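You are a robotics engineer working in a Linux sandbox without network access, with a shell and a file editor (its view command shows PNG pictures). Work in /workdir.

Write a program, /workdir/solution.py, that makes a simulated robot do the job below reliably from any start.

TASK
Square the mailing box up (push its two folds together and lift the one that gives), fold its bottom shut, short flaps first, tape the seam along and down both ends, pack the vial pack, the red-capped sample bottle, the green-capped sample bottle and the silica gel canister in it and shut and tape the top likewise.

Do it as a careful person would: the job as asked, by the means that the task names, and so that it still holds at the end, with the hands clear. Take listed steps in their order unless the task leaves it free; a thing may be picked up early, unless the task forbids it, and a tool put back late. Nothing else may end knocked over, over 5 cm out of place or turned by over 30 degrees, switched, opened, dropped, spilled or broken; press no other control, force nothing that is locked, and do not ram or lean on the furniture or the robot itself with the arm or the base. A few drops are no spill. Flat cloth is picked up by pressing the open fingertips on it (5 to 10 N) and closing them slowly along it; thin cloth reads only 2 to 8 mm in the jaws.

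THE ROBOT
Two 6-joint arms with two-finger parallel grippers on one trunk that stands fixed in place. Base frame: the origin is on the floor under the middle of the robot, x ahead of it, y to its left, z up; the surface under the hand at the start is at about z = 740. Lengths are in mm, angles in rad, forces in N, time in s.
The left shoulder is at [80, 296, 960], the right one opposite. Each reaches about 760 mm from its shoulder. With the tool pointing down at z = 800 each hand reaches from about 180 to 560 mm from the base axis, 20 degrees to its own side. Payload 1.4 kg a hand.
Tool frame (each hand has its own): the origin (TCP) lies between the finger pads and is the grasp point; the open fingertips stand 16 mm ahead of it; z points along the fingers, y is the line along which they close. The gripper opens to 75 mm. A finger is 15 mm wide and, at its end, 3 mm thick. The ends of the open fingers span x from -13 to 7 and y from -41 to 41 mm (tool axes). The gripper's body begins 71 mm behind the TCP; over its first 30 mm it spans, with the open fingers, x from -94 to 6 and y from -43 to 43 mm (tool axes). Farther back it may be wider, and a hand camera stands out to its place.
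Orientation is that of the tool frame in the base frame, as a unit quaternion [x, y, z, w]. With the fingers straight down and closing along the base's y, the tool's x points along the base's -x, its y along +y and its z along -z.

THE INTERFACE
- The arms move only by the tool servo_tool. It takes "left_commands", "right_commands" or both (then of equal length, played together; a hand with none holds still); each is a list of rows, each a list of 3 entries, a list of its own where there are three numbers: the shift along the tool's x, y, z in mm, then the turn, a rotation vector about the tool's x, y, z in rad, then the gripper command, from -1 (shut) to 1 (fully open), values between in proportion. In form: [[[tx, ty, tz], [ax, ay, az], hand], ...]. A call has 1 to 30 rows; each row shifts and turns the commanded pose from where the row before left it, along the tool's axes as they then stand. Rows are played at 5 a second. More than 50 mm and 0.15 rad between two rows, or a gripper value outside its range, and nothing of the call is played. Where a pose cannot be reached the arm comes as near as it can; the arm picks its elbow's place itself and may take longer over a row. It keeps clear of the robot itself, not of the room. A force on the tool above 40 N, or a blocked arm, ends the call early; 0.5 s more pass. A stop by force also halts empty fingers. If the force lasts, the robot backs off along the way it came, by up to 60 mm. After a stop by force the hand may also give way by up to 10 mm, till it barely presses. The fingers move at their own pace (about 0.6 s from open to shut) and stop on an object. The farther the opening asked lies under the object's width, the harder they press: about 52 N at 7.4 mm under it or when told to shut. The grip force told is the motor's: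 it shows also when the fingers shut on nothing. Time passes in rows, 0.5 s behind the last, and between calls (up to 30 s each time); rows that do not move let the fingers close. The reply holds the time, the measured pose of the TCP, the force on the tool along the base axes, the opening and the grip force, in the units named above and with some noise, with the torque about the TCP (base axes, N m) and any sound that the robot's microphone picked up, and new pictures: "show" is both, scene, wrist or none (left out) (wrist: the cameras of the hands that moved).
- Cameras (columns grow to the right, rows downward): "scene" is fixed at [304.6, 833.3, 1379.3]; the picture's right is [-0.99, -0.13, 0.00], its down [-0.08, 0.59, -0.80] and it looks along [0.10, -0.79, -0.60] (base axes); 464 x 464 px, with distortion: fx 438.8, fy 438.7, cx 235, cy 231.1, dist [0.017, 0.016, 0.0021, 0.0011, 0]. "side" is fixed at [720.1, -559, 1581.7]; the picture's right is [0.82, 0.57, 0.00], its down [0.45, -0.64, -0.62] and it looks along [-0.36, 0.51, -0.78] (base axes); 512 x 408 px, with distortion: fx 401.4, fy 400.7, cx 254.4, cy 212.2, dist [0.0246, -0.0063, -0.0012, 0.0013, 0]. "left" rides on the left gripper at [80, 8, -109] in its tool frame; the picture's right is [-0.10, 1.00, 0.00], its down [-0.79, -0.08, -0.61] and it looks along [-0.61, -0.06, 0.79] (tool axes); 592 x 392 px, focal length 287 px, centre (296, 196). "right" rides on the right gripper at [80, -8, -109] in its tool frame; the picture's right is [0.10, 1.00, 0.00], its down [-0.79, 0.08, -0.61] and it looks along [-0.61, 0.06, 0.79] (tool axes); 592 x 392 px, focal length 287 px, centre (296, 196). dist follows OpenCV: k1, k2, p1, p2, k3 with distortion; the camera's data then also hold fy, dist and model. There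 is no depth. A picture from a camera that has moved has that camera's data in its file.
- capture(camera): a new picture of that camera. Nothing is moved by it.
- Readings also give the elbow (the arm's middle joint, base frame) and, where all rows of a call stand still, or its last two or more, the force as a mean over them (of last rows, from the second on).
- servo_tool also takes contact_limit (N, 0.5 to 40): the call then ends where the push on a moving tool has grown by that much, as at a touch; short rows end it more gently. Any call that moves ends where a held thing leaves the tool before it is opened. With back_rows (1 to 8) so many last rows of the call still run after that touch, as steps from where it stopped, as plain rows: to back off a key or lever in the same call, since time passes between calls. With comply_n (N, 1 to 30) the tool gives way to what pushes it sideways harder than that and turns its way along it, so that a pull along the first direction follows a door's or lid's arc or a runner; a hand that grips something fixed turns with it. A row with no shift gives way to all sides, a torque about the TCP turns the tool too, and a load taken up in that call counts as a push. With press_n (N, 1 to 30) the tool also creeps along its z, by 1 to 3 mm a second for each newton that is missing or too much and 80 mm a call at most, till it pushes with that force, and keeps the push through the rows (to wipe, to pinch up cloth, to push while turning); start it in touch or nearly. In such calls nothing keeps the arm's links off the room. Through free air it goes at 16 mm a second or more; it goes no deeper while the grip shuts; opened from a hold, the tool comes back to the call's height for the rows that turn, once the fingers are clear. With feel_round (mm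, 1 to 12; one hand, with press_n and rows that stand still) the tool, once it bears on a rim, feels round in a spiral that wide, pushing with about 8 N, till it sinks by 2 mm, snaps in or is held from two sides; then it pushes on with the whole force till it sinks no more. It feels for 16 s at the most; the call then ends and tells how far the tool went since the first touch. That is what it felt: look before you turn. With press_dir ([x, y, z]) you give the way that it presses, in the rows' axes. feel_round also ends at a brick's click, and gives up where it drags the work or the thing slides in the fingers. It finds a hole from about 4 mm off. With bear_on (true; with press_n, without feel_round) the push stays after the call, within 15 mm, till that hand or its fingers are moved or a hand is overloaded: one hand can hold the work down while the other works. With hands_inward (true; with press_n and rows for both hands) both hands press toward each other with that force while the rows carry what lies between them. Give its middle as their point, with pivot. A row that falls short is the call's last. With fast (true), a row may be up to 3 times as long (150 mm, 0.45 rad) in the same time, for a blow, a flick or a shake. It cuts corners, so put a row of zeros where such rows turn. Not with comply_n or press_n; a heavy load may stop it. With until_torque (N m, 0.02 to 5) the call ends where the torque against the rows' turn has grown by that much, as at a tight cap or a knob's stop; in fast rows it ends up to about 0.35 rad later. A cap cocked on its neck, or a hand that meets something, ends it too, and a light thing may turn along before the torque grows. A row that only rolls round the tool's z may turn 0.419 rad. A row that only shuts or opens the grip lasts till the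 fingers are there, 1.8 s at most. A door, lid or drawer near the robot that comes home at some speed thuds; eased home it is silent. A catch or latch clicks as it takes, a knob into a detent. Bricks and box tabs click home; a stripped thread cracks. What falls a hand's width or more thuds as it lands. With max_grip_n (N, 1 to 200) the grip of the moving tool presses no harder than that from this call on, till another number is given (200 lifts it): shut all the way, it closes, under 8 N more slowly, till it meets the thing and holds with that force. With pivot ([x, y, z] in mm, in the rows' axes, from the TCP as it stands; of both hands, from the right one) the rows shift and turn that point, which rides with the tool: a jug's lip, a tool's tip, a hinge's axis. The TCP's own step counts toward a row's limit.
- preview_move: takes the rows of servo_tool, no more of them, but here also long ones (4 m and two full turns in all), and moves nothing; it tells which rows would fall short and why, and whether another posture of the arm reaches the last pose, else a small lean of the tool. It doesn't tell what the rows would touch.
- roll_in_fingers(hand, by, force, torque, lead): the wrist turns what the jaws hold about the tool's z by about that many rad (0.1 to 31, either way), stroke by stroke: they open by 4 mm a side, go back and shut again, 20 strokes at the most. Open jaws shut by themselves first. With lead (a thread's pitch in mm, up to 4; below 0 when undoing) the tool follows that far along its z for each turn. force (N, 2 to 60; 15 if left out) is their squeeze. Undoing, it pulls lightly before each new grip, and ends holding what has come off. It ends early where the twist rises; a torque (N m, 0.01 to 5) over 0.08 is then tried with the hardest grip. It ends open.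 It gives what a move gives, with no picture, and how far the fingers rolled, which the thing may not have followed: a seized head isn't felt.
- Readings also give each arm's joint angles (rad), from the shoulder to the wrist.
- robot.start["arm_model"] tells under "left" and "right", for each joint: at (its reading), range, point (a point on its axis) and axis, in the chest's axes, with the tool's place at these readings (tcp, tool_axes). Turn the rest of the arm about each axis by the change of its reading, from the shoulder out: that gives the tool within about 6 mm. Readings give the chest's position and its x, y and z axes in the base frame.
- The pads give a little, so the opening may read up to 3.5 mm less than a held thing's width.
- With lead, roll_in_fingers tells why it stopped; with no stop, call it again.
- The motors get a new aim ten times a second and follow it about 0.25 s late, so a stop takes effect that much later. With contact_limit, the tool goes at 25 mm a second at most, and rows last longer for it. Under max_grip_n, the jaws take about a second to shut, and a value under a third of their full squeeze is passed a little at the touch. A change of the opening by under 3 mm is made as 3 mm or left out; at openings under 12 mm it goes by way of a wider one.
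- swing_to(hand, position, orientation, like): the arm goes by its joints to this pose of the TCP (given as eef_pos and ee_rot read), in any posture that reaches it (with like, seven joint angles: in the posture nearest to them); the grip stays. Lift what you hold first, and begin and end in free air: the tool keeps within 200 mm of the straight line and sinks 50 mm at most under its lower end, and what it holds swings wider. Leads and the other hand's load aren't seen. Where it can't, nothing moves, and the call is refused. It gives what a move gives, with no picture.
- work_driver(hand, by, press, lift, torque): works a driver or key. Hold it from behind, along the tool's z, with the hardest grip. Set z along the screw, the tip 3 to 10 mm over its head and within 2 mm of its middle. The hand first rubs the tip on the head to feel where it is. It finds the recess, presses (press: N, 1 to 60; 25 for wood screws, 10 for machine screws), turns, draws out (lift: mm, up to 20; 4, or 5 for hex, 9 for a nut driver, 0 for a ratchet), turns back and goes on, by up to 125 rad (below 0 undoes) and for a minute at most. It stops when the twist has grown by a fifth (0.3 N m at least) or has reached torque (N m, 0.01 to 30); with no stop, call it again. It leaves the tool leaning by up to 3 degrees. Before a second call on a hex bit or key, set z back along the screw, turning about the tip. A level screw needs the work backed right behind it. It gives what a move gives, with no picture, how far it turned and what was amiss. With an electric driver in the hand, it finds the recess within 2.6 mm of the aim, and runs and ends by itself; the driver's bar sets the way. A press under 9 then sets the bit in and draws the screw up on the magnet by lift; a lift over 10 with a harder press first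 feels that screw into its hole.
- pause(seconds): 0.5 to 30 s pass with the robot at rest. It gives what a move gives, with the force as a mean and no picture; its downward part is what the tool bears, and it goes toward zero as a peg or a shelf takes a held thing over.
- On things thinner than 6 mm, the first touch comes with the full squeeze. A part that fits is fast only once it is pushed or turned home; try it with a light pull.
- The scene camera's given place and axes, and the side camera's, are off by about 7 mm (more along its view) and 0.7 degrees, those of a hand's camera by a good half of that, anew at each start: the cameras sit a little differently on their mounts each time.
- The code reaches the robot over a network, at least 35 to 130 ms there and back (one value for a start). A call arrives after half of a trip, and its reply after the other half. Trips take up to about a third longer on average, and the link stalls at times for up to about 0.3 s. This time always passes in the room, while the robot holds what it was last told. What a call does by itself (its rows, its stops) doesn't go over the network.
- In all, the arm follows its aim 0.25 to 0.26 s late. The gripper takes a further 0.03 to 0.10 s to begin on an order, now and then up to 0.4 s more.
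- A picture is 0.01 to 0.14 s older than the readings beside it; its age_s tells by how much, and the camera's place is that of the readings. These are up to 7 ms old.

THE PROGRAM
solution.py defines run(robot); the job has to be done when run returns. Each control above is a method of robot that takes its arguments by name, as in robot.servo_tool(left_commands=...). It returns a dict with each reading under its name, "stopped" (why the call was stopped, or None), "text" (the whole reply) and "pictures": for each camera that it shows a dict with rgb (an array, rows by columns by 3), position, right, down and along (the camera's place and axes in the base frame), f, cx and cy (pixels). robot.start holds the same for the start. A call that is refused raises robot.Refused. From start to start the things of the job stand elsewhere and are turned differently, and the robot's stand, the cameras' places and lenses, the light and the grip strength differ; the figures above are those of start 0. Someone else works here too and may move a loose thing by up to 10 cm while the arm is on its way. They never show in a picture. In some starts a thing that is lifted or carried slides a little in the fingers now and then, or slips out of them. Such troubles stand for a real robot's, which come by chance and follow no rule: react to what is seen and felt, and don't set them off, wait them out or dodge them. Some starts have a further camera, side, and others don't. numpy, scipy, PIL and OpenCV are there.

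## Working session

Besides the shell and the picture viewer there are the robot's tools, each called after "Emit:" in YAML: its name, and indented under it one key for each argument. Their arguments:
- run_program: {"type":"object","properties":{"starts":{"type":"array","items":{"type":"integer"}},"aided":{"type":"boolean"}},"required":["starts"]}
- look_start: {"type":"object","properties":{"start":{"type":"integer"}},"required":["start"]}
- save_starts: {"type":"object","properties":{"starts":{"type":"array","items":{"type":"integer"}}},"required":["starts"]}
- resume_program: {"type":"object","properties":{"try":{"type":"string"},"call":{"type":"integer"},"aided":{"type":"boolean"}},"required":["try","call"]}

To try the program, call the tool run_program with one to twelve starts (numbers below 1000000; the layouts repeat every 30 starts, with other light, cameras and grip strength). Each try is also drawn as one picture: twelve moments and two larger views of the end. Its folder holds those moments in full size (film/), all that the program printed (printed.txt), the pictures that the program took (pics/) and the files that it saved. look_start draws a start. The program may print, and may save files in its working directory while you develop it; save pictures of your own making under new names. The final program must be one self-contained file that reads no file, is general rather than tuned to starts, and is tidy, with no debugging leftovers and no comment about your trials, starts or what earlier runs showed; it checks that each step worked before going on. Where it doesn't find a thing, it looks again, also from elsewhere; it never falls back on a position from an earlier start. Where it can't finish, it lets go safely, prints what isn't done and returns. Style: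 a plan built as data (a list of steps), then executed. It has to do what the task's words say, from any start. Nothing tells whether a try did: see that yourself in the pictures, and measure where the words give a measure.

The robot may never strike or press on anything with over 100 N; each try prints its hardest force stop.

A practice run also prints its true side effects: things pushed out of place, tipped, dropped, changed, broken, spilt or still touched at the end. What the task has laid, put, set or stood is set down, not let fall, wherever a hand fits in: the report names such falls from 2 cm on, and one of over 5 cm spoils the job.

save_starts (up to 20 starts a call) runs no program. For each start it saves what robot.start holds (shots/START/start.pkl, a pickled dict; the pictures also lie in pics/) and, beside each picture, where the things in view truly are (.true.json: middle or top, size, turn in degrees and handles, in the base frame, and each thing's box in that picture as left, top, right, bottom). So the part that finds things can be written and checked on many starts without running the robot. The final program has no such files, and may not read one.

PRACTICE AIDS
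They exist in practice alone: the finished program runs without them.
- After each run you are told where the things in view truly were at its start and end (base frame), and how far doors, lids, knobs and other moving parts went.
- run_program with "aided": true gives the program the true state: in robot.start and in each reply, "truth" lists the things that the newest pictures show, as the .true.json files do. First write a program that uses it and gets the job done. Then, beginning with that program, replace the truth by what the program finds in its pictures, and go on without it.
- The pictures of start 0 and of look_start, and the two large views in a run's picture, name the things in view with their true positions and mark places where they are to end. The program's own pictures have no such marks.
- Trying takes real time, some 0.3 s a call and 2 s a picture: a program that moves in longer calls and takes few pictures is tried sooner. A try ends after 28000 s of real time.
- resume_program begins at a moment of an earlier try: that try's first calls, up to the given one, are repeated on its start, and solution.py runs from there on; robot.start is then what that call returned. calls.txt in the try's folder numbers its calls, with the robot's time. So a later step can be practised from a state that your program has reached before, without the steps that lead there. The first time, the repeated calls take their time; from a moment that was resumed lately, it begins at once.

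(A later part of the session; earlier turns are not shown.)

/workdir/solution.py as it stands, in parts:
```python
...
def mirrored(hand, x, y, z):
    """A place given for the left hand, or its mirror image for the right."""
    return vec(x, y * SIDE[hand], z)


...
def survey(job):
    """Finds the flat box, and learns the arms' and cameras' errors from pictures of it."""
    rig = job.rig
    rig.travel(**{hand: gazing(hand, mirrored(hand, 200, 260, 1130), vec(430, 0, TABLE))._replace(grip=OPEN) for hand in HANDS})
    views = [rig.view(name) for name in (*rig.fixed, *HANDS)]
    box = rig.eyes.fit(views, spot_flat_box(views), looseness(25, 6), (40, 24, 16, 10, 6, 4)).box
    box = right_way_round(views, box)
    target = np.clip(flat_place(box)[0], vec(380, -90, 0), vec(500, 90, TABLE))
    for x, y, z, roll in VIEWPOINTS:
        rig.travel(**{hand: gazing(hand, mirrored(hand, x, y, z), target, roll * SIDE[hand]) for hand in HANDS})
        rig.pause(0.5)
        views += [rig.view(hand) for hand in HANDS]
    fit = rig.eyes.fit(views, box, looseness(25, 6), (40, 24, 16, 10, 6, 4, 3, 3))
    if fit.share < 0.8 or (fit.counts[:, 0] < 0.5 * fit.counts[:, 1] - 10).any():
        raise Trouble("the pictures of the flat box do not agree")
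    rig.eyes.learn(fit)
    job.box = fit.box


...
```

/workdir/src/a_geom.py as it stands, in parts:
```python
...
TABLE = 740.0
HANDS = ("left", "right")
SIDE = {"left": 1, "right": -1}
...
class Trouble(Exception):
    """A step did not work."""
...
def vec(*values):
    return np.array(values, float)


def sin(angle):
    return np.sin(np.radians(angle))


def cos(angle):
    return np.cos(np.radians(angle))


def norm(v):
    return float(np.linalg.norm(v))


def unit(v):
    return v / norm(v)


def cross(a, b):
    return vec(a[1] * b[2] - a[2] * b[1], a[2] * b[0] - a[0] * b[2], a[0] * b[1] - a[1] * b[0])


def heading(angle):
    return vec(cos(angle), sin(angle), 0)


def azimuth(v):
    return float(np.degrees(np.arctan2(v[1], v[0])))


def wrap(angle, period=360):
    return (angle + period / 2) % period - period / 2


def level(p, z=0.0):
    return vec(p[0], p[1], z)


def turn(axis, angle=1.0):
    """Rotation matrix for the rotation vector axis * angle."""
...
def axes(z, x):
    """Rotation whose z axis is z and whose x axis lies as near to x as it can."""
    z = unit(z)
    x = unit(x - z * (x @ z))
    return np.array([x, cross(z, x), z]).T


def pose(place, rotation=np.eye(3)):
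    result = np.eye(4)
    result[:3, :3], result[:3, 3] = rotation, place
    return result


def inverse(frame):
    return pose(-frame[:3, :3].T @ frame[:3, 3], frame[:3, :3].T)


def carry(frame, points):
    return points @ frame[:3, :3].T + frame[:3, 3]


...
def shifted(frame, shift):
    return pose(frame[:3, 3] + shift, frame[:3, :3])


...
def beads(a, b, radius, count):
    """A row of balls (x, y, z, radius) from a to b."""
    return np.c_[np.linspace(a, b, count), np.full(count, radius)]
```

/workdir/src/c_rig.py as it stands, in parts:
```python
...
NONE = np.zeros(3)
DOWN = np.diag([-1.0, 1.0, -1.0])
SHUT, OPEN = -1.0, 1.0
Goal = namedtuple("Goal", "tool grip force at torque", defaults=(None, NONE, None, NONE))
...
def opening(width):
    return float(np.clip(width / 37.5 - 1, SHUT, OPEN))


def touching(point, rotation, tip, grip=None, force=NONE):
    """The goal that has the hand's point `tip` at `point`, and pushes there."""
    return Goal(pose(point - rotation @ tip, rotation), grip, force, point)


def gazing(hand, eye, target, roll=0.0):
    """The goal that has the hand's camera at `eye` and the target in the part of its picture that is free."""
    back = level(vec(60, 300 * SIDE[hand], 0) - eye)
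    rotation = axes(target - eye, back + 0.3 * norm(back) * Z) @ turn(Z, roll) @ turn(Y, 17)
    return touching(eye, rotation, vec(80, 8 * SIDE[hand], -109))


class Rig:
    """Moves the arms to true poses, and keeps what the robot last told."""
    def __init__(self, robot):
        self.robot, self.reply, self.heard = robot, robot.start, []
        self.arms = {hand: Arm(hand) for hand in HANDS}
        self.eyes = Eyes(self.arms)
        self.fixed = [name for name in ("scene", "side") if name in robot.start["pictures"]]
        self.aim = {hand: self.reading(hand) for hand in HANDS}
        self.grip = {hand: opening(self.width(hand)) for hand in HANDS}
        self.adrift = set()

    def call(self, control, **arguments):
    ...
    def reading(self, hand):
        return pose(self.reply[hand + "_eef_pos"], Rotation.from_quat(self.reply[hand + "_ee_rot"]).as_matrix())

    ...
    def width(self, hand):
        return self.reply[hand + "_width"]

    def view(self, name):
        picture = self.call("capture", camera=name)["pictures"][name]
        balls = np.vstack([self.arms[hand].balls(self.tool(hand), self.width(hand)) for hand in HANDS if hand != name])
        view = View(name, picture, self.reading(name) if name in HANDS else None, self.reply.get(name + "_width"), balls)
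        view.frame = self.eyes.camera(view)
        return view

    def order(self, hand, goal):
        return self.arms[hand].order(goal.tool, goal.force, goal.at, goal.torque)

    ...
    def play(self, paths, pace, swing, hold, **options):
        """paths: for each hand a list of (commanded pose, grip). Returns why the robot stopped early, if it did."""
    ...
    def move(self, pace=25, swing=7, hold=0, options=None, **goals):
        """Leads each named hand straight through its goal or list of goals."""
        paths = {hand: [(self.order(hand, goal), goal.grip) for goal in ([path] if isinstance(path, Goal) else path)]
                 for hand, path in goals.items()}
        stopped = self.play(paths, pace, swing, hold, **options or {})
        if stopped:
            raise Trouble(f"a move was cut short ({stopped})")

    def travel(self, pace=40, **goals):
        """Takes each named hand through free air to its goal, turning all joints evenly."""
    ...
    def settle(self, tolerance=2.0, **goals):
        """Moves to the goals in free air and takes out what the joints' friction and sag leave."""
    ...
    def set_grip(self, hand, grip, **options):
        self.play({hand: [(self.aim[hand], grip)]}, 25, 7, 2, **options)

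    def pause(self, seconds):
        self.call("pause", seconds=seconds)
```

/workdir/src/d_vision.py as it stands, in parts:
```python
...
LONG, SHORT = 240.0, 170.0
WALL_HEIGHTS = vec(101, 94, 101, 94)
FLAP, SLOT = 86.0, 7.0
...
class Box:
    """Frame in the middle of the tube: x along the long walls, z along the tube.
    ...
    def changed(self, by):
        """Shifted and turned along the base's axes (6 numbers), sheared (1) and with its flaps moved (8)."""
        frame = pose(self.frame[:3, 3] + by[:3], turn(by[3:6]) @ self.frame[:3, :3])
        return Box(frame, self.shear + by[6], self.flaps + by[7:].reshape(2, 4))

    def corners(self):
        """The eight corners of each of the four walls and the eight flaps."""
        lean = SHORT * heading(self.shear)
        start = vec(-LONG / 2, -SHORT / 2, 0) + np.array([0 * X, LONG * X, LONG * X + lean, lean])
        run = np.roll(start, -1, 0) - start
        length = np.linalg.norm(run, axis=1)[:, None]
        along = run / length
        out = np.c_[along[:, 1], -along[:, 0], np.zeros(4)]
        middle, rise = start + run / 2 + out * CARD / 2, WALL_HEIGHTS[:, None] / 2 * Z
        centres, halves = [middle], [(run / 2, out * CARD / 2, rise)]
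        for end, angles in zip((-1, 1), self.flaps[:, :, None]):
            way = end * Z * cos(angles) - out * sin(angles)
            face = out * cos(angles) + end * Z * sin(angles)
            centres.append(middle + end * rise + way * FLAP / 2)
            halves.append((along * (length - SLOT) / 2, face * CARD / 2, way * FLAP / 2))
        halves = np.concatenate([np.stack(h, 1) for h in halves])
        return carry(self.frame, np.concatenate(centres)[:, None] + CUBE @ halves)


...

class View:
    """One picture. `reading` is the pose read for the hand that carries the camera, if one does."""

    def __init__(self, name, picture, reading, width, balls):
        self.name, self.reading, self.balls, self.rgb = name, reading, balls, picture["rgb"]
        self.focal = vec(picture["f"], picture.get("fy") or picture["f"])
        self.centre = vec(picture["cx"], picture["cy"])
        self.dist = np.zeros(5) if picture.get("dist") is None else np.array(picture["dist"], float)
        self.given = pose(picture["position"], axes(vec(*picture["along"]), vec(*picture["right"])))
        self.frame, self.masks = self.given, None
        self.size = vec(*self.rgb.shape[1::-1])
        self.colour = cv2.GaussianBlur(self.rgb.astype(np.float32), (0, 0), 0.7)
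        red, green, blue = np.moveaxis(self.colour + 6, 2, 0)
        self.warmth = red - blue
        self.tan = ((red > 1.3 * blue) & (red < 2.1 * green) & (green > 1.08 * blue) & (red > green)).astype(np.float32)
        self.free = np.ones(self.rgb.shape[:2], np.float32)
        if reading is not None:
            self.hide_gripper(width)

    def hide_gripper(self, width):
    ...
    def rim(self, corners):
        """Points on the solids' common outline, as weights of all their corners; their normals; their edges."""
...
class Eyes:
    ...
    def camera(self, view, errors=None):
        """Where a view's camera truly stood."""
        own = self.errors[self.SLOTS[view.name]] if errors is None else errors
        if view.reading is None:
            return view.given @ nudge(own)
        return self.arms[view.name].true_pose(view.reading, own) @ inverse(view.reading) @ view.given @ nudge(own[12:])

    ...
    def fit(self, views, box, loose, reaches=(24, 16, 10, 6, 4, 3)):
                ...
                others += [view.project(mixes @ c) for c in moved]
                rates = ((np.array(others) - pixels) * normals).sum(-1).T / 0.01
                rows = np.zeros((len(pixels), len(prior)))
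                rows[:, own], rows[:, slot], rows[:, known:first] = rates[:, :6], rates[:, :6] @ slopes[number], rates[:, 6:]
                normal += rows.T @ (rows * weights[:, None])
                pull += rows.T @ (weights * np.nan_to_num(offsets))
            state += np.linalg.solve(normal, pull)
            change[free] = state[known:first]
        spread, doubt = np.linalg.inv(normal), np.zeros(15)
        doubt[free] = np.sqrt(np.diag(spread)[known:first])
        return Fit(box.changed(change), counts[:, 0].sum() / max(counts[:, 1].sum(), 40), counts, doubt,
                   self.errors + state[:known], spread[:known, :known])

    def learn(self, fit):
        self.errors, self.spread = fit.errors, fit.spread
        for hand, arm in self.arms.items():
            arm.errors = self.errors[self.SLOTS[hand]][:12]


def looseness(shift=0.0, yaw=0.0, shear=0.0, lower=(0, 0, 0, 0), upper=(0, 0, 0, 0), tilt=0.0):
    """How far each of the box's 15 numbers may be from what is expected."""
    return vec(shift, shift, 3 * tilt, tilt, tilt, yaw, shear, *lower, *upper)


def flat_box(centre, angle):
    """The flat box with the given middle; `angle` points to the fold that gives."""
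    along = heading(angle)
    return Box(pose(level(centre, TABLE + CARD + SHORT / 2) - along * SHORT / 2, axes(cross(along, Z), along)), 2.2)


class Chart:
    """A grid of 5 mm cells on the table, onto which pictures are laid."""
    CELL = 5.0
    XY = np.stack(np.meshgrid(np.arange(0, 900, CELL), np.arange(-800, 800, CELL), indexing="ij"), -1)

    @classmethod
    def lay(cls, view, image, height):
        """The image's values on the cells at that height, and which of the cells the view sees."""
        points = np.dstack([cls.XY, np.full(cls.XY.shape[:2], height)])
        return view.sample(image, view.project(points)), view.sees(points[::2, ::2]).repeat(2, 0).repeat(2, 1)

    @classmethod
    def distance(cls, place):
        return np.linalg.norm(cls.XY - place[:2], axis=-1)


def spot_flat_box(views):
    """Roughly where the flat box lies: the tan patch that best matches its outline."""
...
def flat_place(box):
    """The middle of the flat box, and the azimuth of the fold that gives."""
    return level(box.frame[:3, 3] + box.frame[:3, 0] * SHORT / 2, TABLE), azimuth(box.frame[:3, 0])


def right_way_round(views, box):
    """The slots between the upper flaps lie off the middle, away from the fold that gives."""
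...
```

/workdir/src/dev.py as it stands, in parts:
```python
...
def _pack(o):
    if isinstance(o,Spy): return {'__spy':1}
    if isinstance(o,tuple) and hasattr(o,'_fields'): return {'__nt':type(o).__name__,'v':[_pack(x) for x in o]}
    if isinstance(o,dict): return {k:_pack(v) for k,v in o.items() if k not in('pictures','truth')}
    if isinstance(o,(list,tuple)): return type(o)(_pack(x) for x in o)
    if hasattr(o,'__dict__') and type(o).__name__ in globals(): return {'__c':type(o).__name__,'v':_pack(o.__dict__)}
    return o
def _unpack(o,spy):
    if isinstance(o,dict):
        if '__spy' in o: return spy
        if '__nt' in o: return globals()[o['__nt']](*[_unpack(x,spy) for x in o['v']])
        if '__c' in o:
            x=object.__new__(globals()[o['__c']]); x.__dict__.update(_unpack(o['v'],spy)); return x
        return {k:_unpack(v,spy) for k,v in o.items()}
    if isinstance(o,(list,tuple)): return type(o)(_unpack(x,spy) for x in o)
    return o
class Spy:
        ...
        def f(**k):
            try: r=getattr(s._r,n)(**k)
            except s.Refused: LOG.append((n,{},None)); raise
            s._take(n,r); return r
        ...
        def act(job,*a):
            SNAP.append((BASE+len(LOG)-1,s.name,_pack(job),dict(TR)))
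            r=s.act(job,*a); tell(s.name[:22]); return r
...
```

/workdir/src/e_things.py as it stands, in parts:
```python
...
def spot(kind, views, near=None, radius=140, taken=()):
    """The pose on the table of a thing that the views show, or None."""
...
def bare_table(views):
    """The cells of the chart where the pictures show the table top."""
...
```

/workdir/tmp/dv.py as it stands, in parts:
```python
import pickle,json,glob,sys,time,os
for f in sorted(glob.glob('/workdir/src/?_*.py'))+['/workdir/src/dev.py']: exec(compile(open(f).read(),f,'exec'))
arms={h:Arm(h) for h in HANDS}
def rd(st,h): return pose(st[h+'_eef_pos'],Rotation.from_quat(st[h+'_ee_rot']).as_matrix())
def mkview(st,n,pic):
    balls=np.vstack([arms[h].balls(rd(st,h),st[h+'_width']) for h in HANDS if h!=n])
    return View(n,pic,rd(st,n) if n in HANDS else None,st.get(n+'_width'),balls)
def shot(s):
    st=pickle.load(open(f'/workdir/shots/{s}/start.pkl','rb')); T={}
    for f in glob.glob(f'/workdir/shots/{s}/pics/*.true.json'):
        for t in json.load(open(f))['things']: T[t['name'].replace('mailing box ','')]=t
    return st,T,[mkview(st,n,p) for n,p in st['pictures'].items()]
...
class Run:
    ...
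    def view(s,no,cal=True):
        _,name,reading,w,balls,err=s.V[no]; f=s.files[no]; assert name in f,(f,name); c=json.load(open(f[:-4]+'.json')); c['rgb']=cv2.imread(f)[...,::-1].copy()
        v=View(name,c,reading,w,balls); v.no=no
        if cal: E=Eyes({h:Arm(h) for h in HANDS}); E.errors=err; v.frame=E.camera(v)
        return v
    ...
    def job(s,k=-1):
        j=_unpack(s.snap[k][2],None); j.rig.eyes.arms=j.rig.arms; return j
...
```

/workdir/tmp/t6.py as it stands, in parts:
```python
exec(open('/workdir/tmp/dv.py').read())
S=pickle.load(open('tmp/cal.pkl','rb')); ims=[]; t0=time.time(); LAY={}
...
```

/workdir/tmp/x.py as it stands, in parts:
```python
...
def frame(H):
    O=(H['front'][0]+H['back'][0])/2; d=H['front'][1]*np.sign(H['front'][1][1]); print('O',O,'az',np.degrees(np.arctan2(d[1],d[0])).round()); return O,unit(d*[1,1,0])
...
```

```bash
cd /workdir
python3 - <<'E'
s=open('/workdir/src/d_vision.py').read()
s=s.replace('''        spread, doubt = np.linalg.inv(normal), np.zeros(15)
        doubt[free] = np.sqrt(np.diag(spread)[known:first])
''','''        doubt, others = np.zeros(15), np.r_[:known, first:len(prior)]
        doubt[free] = np.sqrt(np.diag(np.linalg.inv(normal))[known:first])
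        spread = np.linalg.inv(normal[np.ix_(others, others)])
''')
s=s.replace('''    def corners(self):
''','''    @property
    def middle(self):
        return carry(self.frame, vec(SHORT / 2 * cos(self.shear), SHORT / 2 * (sin(self.shear) - 1), 0))

    def corners(self):
''')
s=s.replace('''class Chart:''','''def upright_box(centre, angle, flaps):
    """The box standing on its lower flaps, open or shut; `angle` is the azimuth of its length."""
    height = WALL_HEIGHTS[0] / 2 + (2 if flaps[0, 0] > 45 else FLAP)
    return Box(pose(level(centre, TABLE + height), turn(Z, angle)), 90.0, flaps)


class Chart:''')
open('/workdir/src/d_vision.py','w').write(s)
s=open('/workdir/src/c_rig.py').read()
s=s.replace('''        self.fixed = [name for name in ("scene", "side") if name in robot.start["pictures"]]
''','''        self.pictures = dict(robot.start["pictures"])
        self.fixed = [name for name in ("scene", "side") if name in self.pictures]
        self.mounts = {hand: inverse(self.reading(hand)) @ camera_pose(self.pictures[hand]) for hand in HANDS}
''')
a=s.index('    def view(self, name):'); b=s.index('    def order(self')
s=s[:a]+'''    def outlook(self, name):
        """The camera's last picture, placed where the camera stands now: it tells what a new one would cover."""
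        balls = np.vstack([self.arms[hand].balls(self.tool(hand), self.width(hand)) for hand in HANDS if hand != name] + [self.load()])
        view = View(name, self.pictures[name], self.reading(name) if name in HANDS else None, balls)
        if name in HANDS:
            view.frame = view.given = view.reading @ self.mounts[name]
            view.hide_gripper(self.width(name))
        view.frame = self.eyes.camera(view)
        return view

    def view(self, name):
        self.pictures[name] = self.call("capture", camera=name)["pictures"][name]
        if name in HANDS:
            self.mounts[name] = inverse(self.reading(name)) @ camera_pose(self.pictures[name])
        return self.outlook(name)

    def load(self):
        """Balls that cover what the right hand holds."""
        return np.c_[carry(self.tool("right"), self.held[:, :3]), self.held[:, 3]]

    def within_reach(self, hand, tool, least=5):
        """The pose, leant outward about the grasp point as far as the arm needs."""
        axis = unit(cross(level(tool[:3, 3] - self.arms[hand].base), Z))
        poses = [pose(tool[:3, 3], turn(axis, lean) @ tool[:3, :3]) for lean in range(0, 61, 2)]
        return max(poses, key=lambda p: min(self.slack(hand, Goal(p)), least))

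    def slack(self, hand, goal):
        return self.arms[hand].slack(self.order(hand, goal)).min()

'''+s[b:]
s=s.replace("        self.adrift = set()\n","        self.adrift, self.held = set(), np.zeros((0, 4))\n")
open('/workdir/src/c_rig.py','w').write(s)
s=open('/workdir/src/d_vision.py').read()
s=s.replace('''class View:''','''def camera_pose(picture):
    return pose(picture["position"], axes(vec(*picture["along"]), vec(*picture["right"])))


class View:''')
s=s.replace("def __init__(self, name, picture, reading, width, balls):","def __init__(self, name, picture, reading, balls):")
s=s.replace('''        self.given = pose(picture["position"], axes(vec(*picture["along"]), vec(*picture["right"])))
        self.frame, self.masks = self.given, None
''','''        self.given = self.frame = camera_pose(picture)
        self.masks = None
''')
s=s.replace('''        if reading is not None:
            self.hide_gripper(width)
''','')
open('/workdir/src/d_vision.py','w').write(s)
s=open('/workdir/tmp/dv.py').read()
s=s.replace("    return View(n,pic,rd(st,n) if n in HANDS else None,st.get(n+'_width'),balls)","    v=View(n,pic,rd(st,n) if n in HANDS else None,balls)\n    if n in HANDS: v.hide_gripper(st[n+'_width'])\n    return v")
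s=s.replace("v=View(name,c,reading,w,balls); v.no=no","v=View(name,c,reading,balls); v.no=no\n        if name in HANDS: v.hide_gripper(w)")
open('/workdir/tmp/dv.py','w').write(s)
s=open('/workdir/src/dev.py').read()
s=s.replace("    if isinstance(o,dict): return {k:_pack(v) for k,v in o.items() if k not in('pictures','truth')}","""    if isinstance(o,Kind): return {'__k':o.name}
    if isinstance(o,dict) and 'rgb' in o: return dict(o,rgb=None,__shape=o['rgb'].shape)
    if isinstance(o,dict): return {k:_pack(v) for k,v in o.items() if k not in(('pictures','truth','arm_model') if 'text' in o else ())}""")
s=s.replace("        if '__spy' in o: return spy\n","        if '__spy' in o: return spy\n        if '__k' in o: return [k for k in (*ITEMS,GUN) if k.name==o['__k']][0]\n        if '__shape' in o: return dict(o,rgb=np.zeros(o['__shape'],np.uint8))\n")
open('/workdir/src/dev.py','w').write(s)
E
cat > src/f_job.py <<'E'
# ---------------------------------------------------------------- the job's state, and looking

VIEWPOINTS = [(270, 220, 1000, 90), (510, 220, 1000, 120), (450, 160, 1060, -90), (270, 400, 1060, -90), (270, 160, 1000, -60)]
TIP = vec(0, 0, 16)


class Job:
    def __init__(self, robot):
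        self.rig = Rig(robot)
        self.box = self.table = self.gun_home = self.gun_in_hand = None
        self.things = {}


def mirrored(hand, x, y, z):
    """A place given for the left hand, or its mirror image for the right."""
    return vec(x, y * SIDE[hand], z)


def overlook(job, *hands):
    """Takes the hands up and back to where their cameras see the box."""
    target = vec(430, 0, TABLE) if job.box is None else level(job.box.middle, job.box.corners()[..., 2].mean())
    job.rig.travel(**{hand: gazing(hand, mirrored(hand, 200, 290, 1170), target)._replace(grip=OPEN) for hand in hands})


def sure(fit, loose):
    limits = np.r_[2.2, 2.2, 4, 2, 2, 0.9, 3, np.full(8, np.inf)]
    return fit.share > 0.8 and fit.counts[:, 0].sum() > 60 and (fit.doubt < np.maximum(limits, 0.05 * loose)).all()


def search(job, views, loose):
    """Fits the box from where it is expected; failing that, from places round about."""
    eyes = job.rig.eyes
    fit = eyes.fit(views, job.box, loose)
    if fit.share < 0.8:
        starts = [np.r_[far * heading(way), 0, 0, 20 * (-1) ** (way // 45) * (far < 60), np.zeros(9)]
                  for far in (45, 95) for way in range(0, 360, 45)]
        rough = max((eyes.fit(views, job.box.changed(start), loose * 1.5, (30, 20, 12, 6)) for start in starts), key=lambda f: f.share)
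        fit = max(fit, eyes.fit(views, rough.box, loose, (10, 6, 4, 3)), key=lambda f: f.share)
    return fit


def look(job, loose, free=HANDS):
    """Finds the box again, with one camera after another until that is sure; the free hands may move for it."""
    rig, views = job.rig, []
    for moved in ((), free):
        if moved:
            overlook(job, *moved)
        worth = {}
        for name in moved or (*HANDS, *rig.fixed):
            outlook = rig.outlook(name)
            worth[name] = len(outlook.rim(job.box.corners())[0]) * (norm(outlook.frame[:3, 3] - job.box.middle) > 230)
        for name in sorted((name for name in worth if worth[name] > 30), key=worth.get, reverse=True):
            views.append(rig.view(name))
            fit = search(job, views, loose)
            if sure(fit, loose):
                job.box = fit.box
                return fit
    raise Trouble("the box is not where it should be")


def survey(job):
    """Finds the flat box, and learns the arms' and cameras' errors from pictures of it. Then finds the other things."""
    rig = job.rig
    overlook(job, *HANDS)
    views = [rig.view(name) for name in (*rig.fixed, *HANDS)]
    box = rig.eyes.fit(views, spot_flat_box(views), looseness(25, 6), (40, 24, 16, 10, 6, 4)).box
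    box = right_way_round(views, box)
    target = np.clip(flat_place(box)[0], vec(380, -90, 0), vec(500, 90, TABLE))
    for x, y, z, roll in VIEWPOINTS:
        rig.travel(**{hand: gazing(hand, mirrored(hand, x, y, z), target, roll * SIDE[hand]) for hand in HANDS})
        rig.pause(0.5)
        views += [rig.view(hand) for hand in HANDS]
    rig.travel(**{hand: gazing(hand, mirrored(hand, 260, 400, 1130), mirrored(hand, 420, 440, TABLE)) for hand in HANDS})
    rig.pause(0.5)
    views += [rig.view(hand) for hand in HANDS]
    fit = rig.eyes.fit(views, box, looseness(25, 6), (40, 24, 16, 10, 6, 4, 3, 3))
    if fit.share < 0.8 or (fit.counts[:, 0] < 0.5 * fit.counts[:, 1] - 10).any():
        raise Trouble("the pictures of the flat box do not agree")
    rig.eyes.learn(fit)
    job.box, job.table, job.things = fit.box, bare_table(views), {}
    for kind in (*ITEMS, GUN):
        job.things[kind.name] = find(job, kind, views)
    job.gun_home = job.things[GUN.name]


def find(job, kind, views, near=None):
    """Where a thing stands: by these views, or else by new ones from other places."""
    rig, others = job.rig, [place[:3, 3] for name, place in job.things.items() if name != kind.name]
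    hands = sorted(HANDS, key=lambda hand: 0 if near is None else -near[1] * SIDE[hand])
    stations = [(hand, x, y) for hand in hands for x, y in ((400, 330), (540, 150), (300, 130), (520, 480))]
    while True:
        place = spot(kind, views, near, taken=others)
        if place is not None:
            return place
        if not stations:
            raise Trouble(f"the {kind.name} is not in sight")
        hand, x, y = stations.pop(0)
        rig.travel(**{hand: gazing(hand, mirrored(hand, 170 + 0.3 * x, 130 + 0.6 * y, 1170), mirrored(hand, x, y, TABLE))})
        views, near = [rig.view(hand)], None


E
cat > src/g_arrange.py <<'E'
# ---------------------------------------------------------------- picking up and setting down

FLAT_PLACE, FLAT_ANGLE = vec(430, -45, TABLE), -90
GRASP_HEIGHT = {VIALS.name: 33, RED.name: 69, GREEN.name: 69, CANISTER.name: 35}
GRASP_WIDTH = {VIALS.name: 45, RED.name: 27, GREEN.name: 27, CANISTER.name: 44}
GENTLE, HARD = {"max_grip_n": 18}, {"max_grip_n": 200}


def obstacles(job, but=None):
    """Balls that cover the things on the table."""
    shapes = {VIALS.name: beads(vec(-20, 0, 16), vec(20, 0, 16), 28, 3), CANISTER.name: beads(20 * Z, 20 * Z, 28, 1),
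              GUN.name: np.vstack([beads(vec(-180, -24, 29), vec(100, -50, 29), 25, 10), beads(10 * Z, 10 * Z, 62, 1)])}
    balls = [beads(-1000 * Z, -1000 * Z, 1, 1)]
    for name, place in job.things.items():
        if name != but:
            shape = shapes.get(name, beads(20 * Z, 52 * Z, 20, 2))
            balls.append(np.c_[carry(place, shape[:, :3]), shape[:, 3]])
    return np.vstack(balls)


def clearance(a, b):
    return (np.linalg.norm(a[:, None, :3] - b[None, :, :3], axis=2) - a[:, None, 3] - b[None, :, 3]).min()


def grasp_pose(job, hand, kind, place, lean=0):
    """The pose in which the hand holds the thing at that place with most room, and how much room that is."""
    rig, point, others = job.rig, place[:3, 3] + GRASP_HEIGHT[kind.name] * Z, obstacles(job, kind.name)
    outward = azimuth(point - rig.arms[hand].base)
    angles = azimuth(place[:3, 0]) + vec(0, 180) if kind.period else outward + np.arange(-100, 101, 10)

    def room(tool):
        balls = rig.arms[hand].balls(tool, GRASP_WIDTH[kind.name] + 24)
        column = np.hypot(*(balls[-34:, :2] - rig.arms[hand].base[:2]).T) - balls[-34:, 3] - 85
        return min(rig.slack(hand, Goal(tool)), clearance(balls, others) + 4, column.min(), 25) - abs(wrap(azimuth(-tool[:3, 0]) - outward)) / 50

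    tool = max((pose(point, turn(Z, angle) @ turn(Y, -lean) @ DOWN) for angle in angles), key=room)
    return tool, room(tool)


def above(job, hand, tool, height, grip=None):
    return Goal(job.rig.within_reach(hand, shifted(tool, height * Z)), grip)


def holds(job, hand, kind):
    return abs(job.rig.width(hand) - GRASP_WIDTH[kind.name]) < 9


def pick(job, hand, kind, lean=0):
    """Takes the thing, looking at it again from close by, and lifts it. Returns the thing's pose in the hand."""
    rig, wide = job.rig, opening(GRASP_WIDTH[kind.name] + 26)
    tool = grasp_pose(job, hand, kind, job.things[kind.name], lean)[0]
    rig.travel(**{hand: above(job, hand, tool, 170, OPEN)})
    for _ in range(4):
        rig.move(hold=1, **{hand: above(job, hand, tool, 75, OPEN)})
        job.things[kind.name] = place = find(job, kind, [rig.view(hand)], tool[:3, 3])
        before, (tool, room) = tool, grasp_pose(job, hand, kind, place, lean)
        if norm(tool[:3, 3] - before[:3, 3]) < 20 and norm(rig.point(hand) - tool[:3, 3]) < 110:
            break
        rig.travel(**{hand: above(job, hand, tool, 170, OPEN)})
    if room < -6:
        raise Trouble(f"there is no room to take the {kind.name}")
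    rig.move(**{hand: above(job, hand, tool, 65, wide)})
    rig.settle(**{hand: Goal(shifted(tool, 32 * Z))})
    rig.play({hand: [(shifted(rig.aim[hand], -32 * Z), None)]}, 10, 4, 1)
    rig.set_grip(hand, SHUT, **GENTLE)
    held = inverse(tool) @ shifted(place, (tool[2, 3] - rig.point(hand)[2]) * Z)
    if not holds(job, hand, kind):
        rig.set_grip(hand, OPEN)
        raise Trouble(f"the fingers missed the {kind.name}")
    rig.move(pace=15, **{hand: [above(job, hand, tool, 30), above(job, hand, tool, 110)]})
    return held


def reaches(job, hand, kind, place):
    """The least lean with which the hand has room to take the thing there, or None."""
    return next((lean for lean in (0, 12, 24, 36, 48) if grasp_pose(job, hand, kind, place, lean)[1] > 2), None)


# ---------------------------------------------------------------- making room

def flat_outline(centre, angle, margin):
    """The chart's cells that the flat box covers there."""
    return (np.abs((Chart.XY - centre[:2]) @ turn(Z, angle)[:2, :2]) < vec(205, 137) + margin).all(-1)


def next_flat_place(centre, angle):
    """Where the next push takes the flat box: it comes away from the back of the table before it turns far."""
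    shift, swing = FLAT_PLACE - centre, wrap(FLAT_ANGLE - angle)
    if abs(swing) > 35 and shift[0] < -30:
        swing = 0
    return centre + shift * min(1, 130 / (norm(shift) + 1e-6)), angle + np.clip(swing, -36, 36)


def work_area(job):
    """The cells that the box, the hands and the gun will sweep, widened by a thing's size."""
    x, y = np.moveaxis(Chart.XY, 2, 0)
    area = (y < 275) & ((y > -345) | (x > 350))
    centre, angle = flat_place(job.box)
    for _ in range(8):
        after, turned = next_flat_place(centre, angle)
        for part in (0, 0.33, 0.67):
            area |= flat_outline(centre + (after - centre) * part, angle + (turned - angle) * part, 50)
        centre, angle = after, turned
    return area


def parking_place(job, hand, kind, lean):
    """A place on bare table, outside the work area, where the hand can set the thing down and take it again."""
    edge = cv2.distanceTransform(job.table.astype(np.uint8), cv2.DIST_L2, 3) * Chart.CELL
    apart = np.min([Chart.distance(ball) - ball[3] for ball in obstacles(job, kind.name)[1:]], 0)
    out = Chart.distance(job.rig.arms[hand].base)
    score = np.minimum(edge, 55) * 2 + np.minimum(apart, 95) - np.abs(out - 340) / 8 - Chart.distance(job.things[kind.name][:3, 3]) / 20
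    score[work_area(job) | (edge < (50 if kind.period else 27)) | (apart < 45) | (out < 205) | (out > 470)] = -np.inf
    score[Chart.XY[..., 1] * SIDE[hand] < 0] = -np.inf
    while score.max() > -np.inf:
        point = level(Chart.XY[np.unravel_index(score.argmax(), score.shape)], TABLE)
        place = pose(point, turn(Z, azimuth(point - job.rig.arms[hand].base)))
        if min(grasp_pose(job, hand, kind, place, angle)[1] for angle in (0, lean)) > 1:
            return place
        score[Chart.distance(point) < 18] = -np.inf
    return None


def park(job, kind):
    """Sets a thing aside if it stands in the way or where it could not be taken upright later."""
    rig, place = job.rig, job.things[kind.name]
    hands = sorted(HANDS, key=lambda hand: -place[1, 3] * SIDE[hand])
    if not work_area(job)[Chart.distance(place[:3, 3]) < (30 if kind.period else 5)].any() and reaches(job, hands[0], kind, place) == 0:
        return
    for hand in hands:
        lean = reaches(job, hand, kind, place)
        target = None if lean is None else parking_place(job, hand, kind, lean)
        if target is not None:
            break
    else:
        raise Trouble(f"there is no place for the {kind.name}")
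    held = pick(job, hand, kind, lean)
    tool = shifted(grasp_pose(job, hand, kind, target, lean)[0], (-(held[:3, :3].T @ held[:3, 3])[2] - GRASP_HEIGHT[kind.name]) * Z)
    rig.travel(pace=30, **{hand: above(job, hand, tool, 115)})
    rig.move(pace=15, **{hand: Goal(shifted(tool, 15 * Z))})
    rig.settle(**{hand: Goal(shifted(tool, -1 * Z))})
    if not holds(job, hand, kind):
        raise Trouble(f"the {kind.name} slipped out of the fingers")
    rig.set_grip(hand, opening(GRASP_WIDTH[kind.name] + 22))
    job.things[kind.name] = target
    rig.move(pace=20, **{hand: [above(job, hand, tool, 40), above(job, hand, tool, 150)]})


def prodding(job, hand, point, press=0.0, drag=NONE):
    """Shut fingertips at the point, leaning outward as far as the arm needs."""
    out = level(point - job.rig.arms[hand].base)
    lean = np.interp(norm(out), (350, 480, 620), (10, 22, 48))
    return touching(point, axes(unit(out) * sin(lean) - Z * cos(lean), -out), TIP, SHUT, drag - press * Z)


def slide(job, centre, after, swing, offsets, press):
    """Pushes the box over the table with a fingertip of each hand on its top."""
    rig = job.rig

    def points(part):
        return {hand: centre + (after - centre) * part + turn(Z, swing * part) @ offsets[hand] for hand in HANDS}

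    def goals(part, force, up=0, pull=0.0, extra=None):
        ahead = points(part + 0.01)
        return {hand: prodding(job, hand, point + up * Z + (extra[hand] if extra else 0), force, pull * unit(ahead[hand] - point + 1e-9))
                for hand, point in points(part).items()}

    def path(*stages):
        return {hand: [stage[hand] for stage in stages] for hand in HANDS}

    rig.travel(**goals(0, 0, 60))
    rig.move(pace=10, hold=1, **path(goals(0, 0, 6), goals(0, press)))
    starts = {hand: rig.point(hand, TIP) - point for hand, point in points(0).items()}
    rig.move(pace=9, hold=1, **path(*[goals(part, press, pull=0.35 * press) for part in np.linspace(0, 1, 5)]))
    extra = {hand: NONE for hand in HANDS}
    for _ in range(3):
        lags = {hand: level(point + starts[hand] - rig.point(hand, TIP)) for hand, point in points(1).items()}
        if max(map(norm, lags.values())) < 3:
            break
        extra = {hand: extra[hand] + np.clip(lags[hand], -15, 15) for hand in HANDS}
        rig.move(pace=6, hold=1, **goals(1, press, pull=0.35 * press, extra=extra))
    rig.move(pace=12, **path(goals(1, press), goals(1, 0), goals(1, 0, 50)))


def place_flat_box(job):
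    for _ in range(7):
        overlook(job, *HANDS)
        look(job, looseness(30, 10))
        centre, angle = flat_place(job.box)
        if norm(centre - FLAT_PLACE) < 16 and abs(wrap(angle - FLAT_ANGLE)) < 5:
            return
        after, turned = next_flat_place(centre, angle)
        nearer = np.clip(vec(400, 0, TABLE) - centre, -35, 35)
        offsets = {hand: nearer + 10 * Z + turn(Z, (angle - turned) / 2) @ mirrored(hand, 0, 85, 0) for hand in HANDS}
        slide(job, centre, after, turned - angle, offsets, 6)
        job.box = flat_box(after, turned)
    raise Trouble("the flat box will not slide into place")


E
cat > src/z_plan.py <<'E'
# ---------------------------------------------------------------- the plan

Step = namedtuple("Step", "name act arguments tries", defaults=((), 3))
PLAN = [
    Step("find the box and the things", survey),
    *[Step(f"make room: {kind.name}", park, (kind,)) for kind in ITEMS],
    Step("slide the flat box into reach", place_flat_box),
]


def execute(job, steps):
    for number, step in enumerate(steps):
        for _ in range(step.tries):
            try:
                step.act(job, *step.arguments)
                break
            except Trouble as trouble:
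                print(f"{step.name}: {trouble}")
                return
        else:
            print("Not done:", "; ".join(step.name for step in steps[number:]))
            return


def run(robot):
    execute(Job(robot), PLAN)
E
cat > tmp/t7.py <<'E'
exec(open('/workdir/tmp/dv.py').read())
LAY=pickle.load(open('tmp/lay.pkl','rb'))
class Rb: pass
def fake(s):
    st,T,V=shot(s); r=Rb(); r.start=st; j=Job(r); j.table,P,b=LAY[s]; j.box=_unpack(b,None); j.things=dict(P)
    for k in ITEMS:
        if k.name in T: j.things[k.name]=pose(level(T[k.name]['centre'],740),turn(Z,T[k.name]['yaw']))
    return j
if __name__=='__main__':
  for s in range(30):
    j=fake(s); o=''
    for k in ITEMS:
        place=j.things.get(k.name)
        if place is None: o+=' ??'; continue
        hands = sorted(HANDS, key=lambda hand: -place[1, 3] * SIDE[hand])
        if not work_area(j)[Chart.distance(place[:3, 3]) < (30 if k.period else 5)].any() and reaches(j, hands[0], k, place) == 0: o+=' -'; continue
        for h in hands:
            lean=reaches(j,h,k,place); t=None if lean is None else parking_place(j,h,k,lean)
            if t is not None: break
        o+=f" {k.name[0]}{h[0]}{lean}>"+('NONE' if t is None else f"{t[0,3]:.0f},{t[1,3]:.0f}")
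        if t is not None: j.things[k.name]=t
    print(s,o)
E
time python3 tmp/t7.py
```

```text
0  vl0>395,350 rr0>350,-430 gl0>355,470 sl24>510,275
1  vl0>400,275 rr0>350,-345 gl0>380,415 -
2  - rr0>335,-625 gl0>380,415 sl24>325,280
3  vl0>400,290 rr0>350,-410 gr24>265,-490 sl36>380,415
4  vl0>375,430 rr0>350,-345 gl0>510,435 -
5  vl0>400,280 rr0>345,-350 gl0>385,405 sl0>500,375
6  - rr0>345,-505 - -
7  vl0>400,300 rr0>325,-595 gl24>375,425 sl0>490,405
8  - rr0>350,-535 gl36>375,500 sl0>515,335
9  vl0>340,495 rr0>330,-375 - -
10  vl0>400,295 rr0>350,-385 gl0>380,420 sl0>495,395
11  vl24>400,320 rr0>350,-410 gl36>480,430 sl0>360,435
12  vl0>400,330 rr24>350,-365 gl24>370,455 sl24>485,440
13  - rr0>350,-345 gl0>370,450 sl0>505,275
14  vl0>360,275 rr0>305,-455 gl0>365,375 sr0>350,-510
15  vl0>370,440 rr0>350,-345 gl36>505,275 -
16  vl12>400,340 rr0>350,-475 - sl0>360,460
17  vl0>395,360 rr0>350,-455 gl0>280,275 sl24>500,275
18  - rr0>350,-565 gl36>400,340 sl0>365,450
19  vl0>400,330 rr0>350,-420 gl0>290,415 sl0>525,275
20  - rr0>350,-540 gl24>375,470 sl0>490,455
21  vl0>385,395 rr0>350,-560 gl24>525,325 sl24>375,520
22  vl12>375,440 rr0>330,-540 - -
23  - rr0>285,-555 gl0>365,450 sl0>515,335
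24  - rr0>350,-345 gl0>370,520 -
25  - rr0>315,-525 gl0>355,470 sl0>310,275
26  vl12>390,380 - gl24>320,275 -
27  - rr0>325,-545 - -
28  vr12>210,-605 rr0>65,-640 gr0>150,-725 sr0>0,-570
29  - rr0>305,-345 gl0>370,440 -
real	0m46.872s
user	0m41.969s
sys	0m1.043s
```

```bash
cd /workdir && ls && ls src exp tmp | head -150 && wc -l src/*.py && cat bd
```

```text
__pycache__
bd
col.py
exp
kin.py
lib.py
lib_old.py
mk
mont.py
pic
pics
runs
shots
solution.py
src
start0
tmp
vis.py
exp:
e1.py
e10.py
e11.py
e12.py
e13.py
e14.py
e15.py
e16.py
e17.py
e18.py
e19.py
e2.py
e20.py
e21.py
e22.py
e23.py
e24.py
e25.py
e26.py
e27.py
e28.py
e29.py
e3.py
e30.py
e4.py
e5.py
e6.py
e7.py
e8.py
e9.py
flip.py
fold.py
fold2.py
gun.py
sq.py
stand.py
turn.py

src:
a_geom.py
b_arm.py
c_rig.py
d_vision.py
dev.py
e_things.py
f_job.py
g_arrange.py
z_plan.py

tmp:
a.py
all.png
b.py
c1.py
cal.pkl
ds.py
dv.py
fit.py
fit2.py
fit3.py
ikstudy.py
k1.py
lay.pkl
lay.py
m.png
m1.png
m2.png
m3.png
o.py
o1
o2
s.py
s0.png
s1.png
s1.py
s2.png
s2.py
s3.png
s3.py
s4.py
s5.py
t.py
t1.py
t2.py
t3.py
t4.py
t5.py
t6.py
t7.py
x.py
  121 src/a_geom.py
  101 src/b_arm.py
  175 src/c_rig.py
  302 src/d_vision.py
   83 src/dev.py
  107 src/e_things.py
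  101 src/f_job.py
  199 src/g_arrange.py
   26 src/z_plan.py
 1215 total
#!/usr/bin/env python3
"""bd [final] [run=N[:start] from=namepart|end[#k]] [upto=namepart] [x=file only=fn]"""
import sys,glob,pickle,base64,py_compile
A=dict(a.split('=',1) if '=' in a else (a,1) for a in sys.argv[1:])
s=''.join(open(f).read() for f in sorted(glob.glob('/workdir/src/?_*.py')))
if 'final' not in A:
    s+=open('/workdir/src/dev.py').read()
    if 'x' in A: s+=open(A['x']).read()
    if 'only' in A: s+=f"\nONLY={A['only']!r}\n"
    if 'upto' in A: s+=f"\nUPTO={A['upto']!r}\n"
    if 'run' in A:
        d=glob.glob(f"/workdir/runs/{int(A['run']):03d}_*")[0]; L=pickle.load(open(d+'/log.pkl','rb')); f,*k=A['from'].split('#')
        n,name,st,tr=L['snap'][-1] if f=='end' else [x for x in L['snap'] if x[1] and f in x[1]][int(k[0]) if k else 0]
        name=A.get('as',name)
        print('resume',d.split('/')[-1],n,name,'|',open(d+'/calls.txt').read().split('\n')[n-1][:80])
        s+=f"\nRESUME={base64.b64encode(pickle.dumps((name,st,tr)))!r}\nBASE={n}\n"
open('/workdir/solution.py','w').write(s); py_compile.compile('/workdir/solution.py',doraise=True)
```

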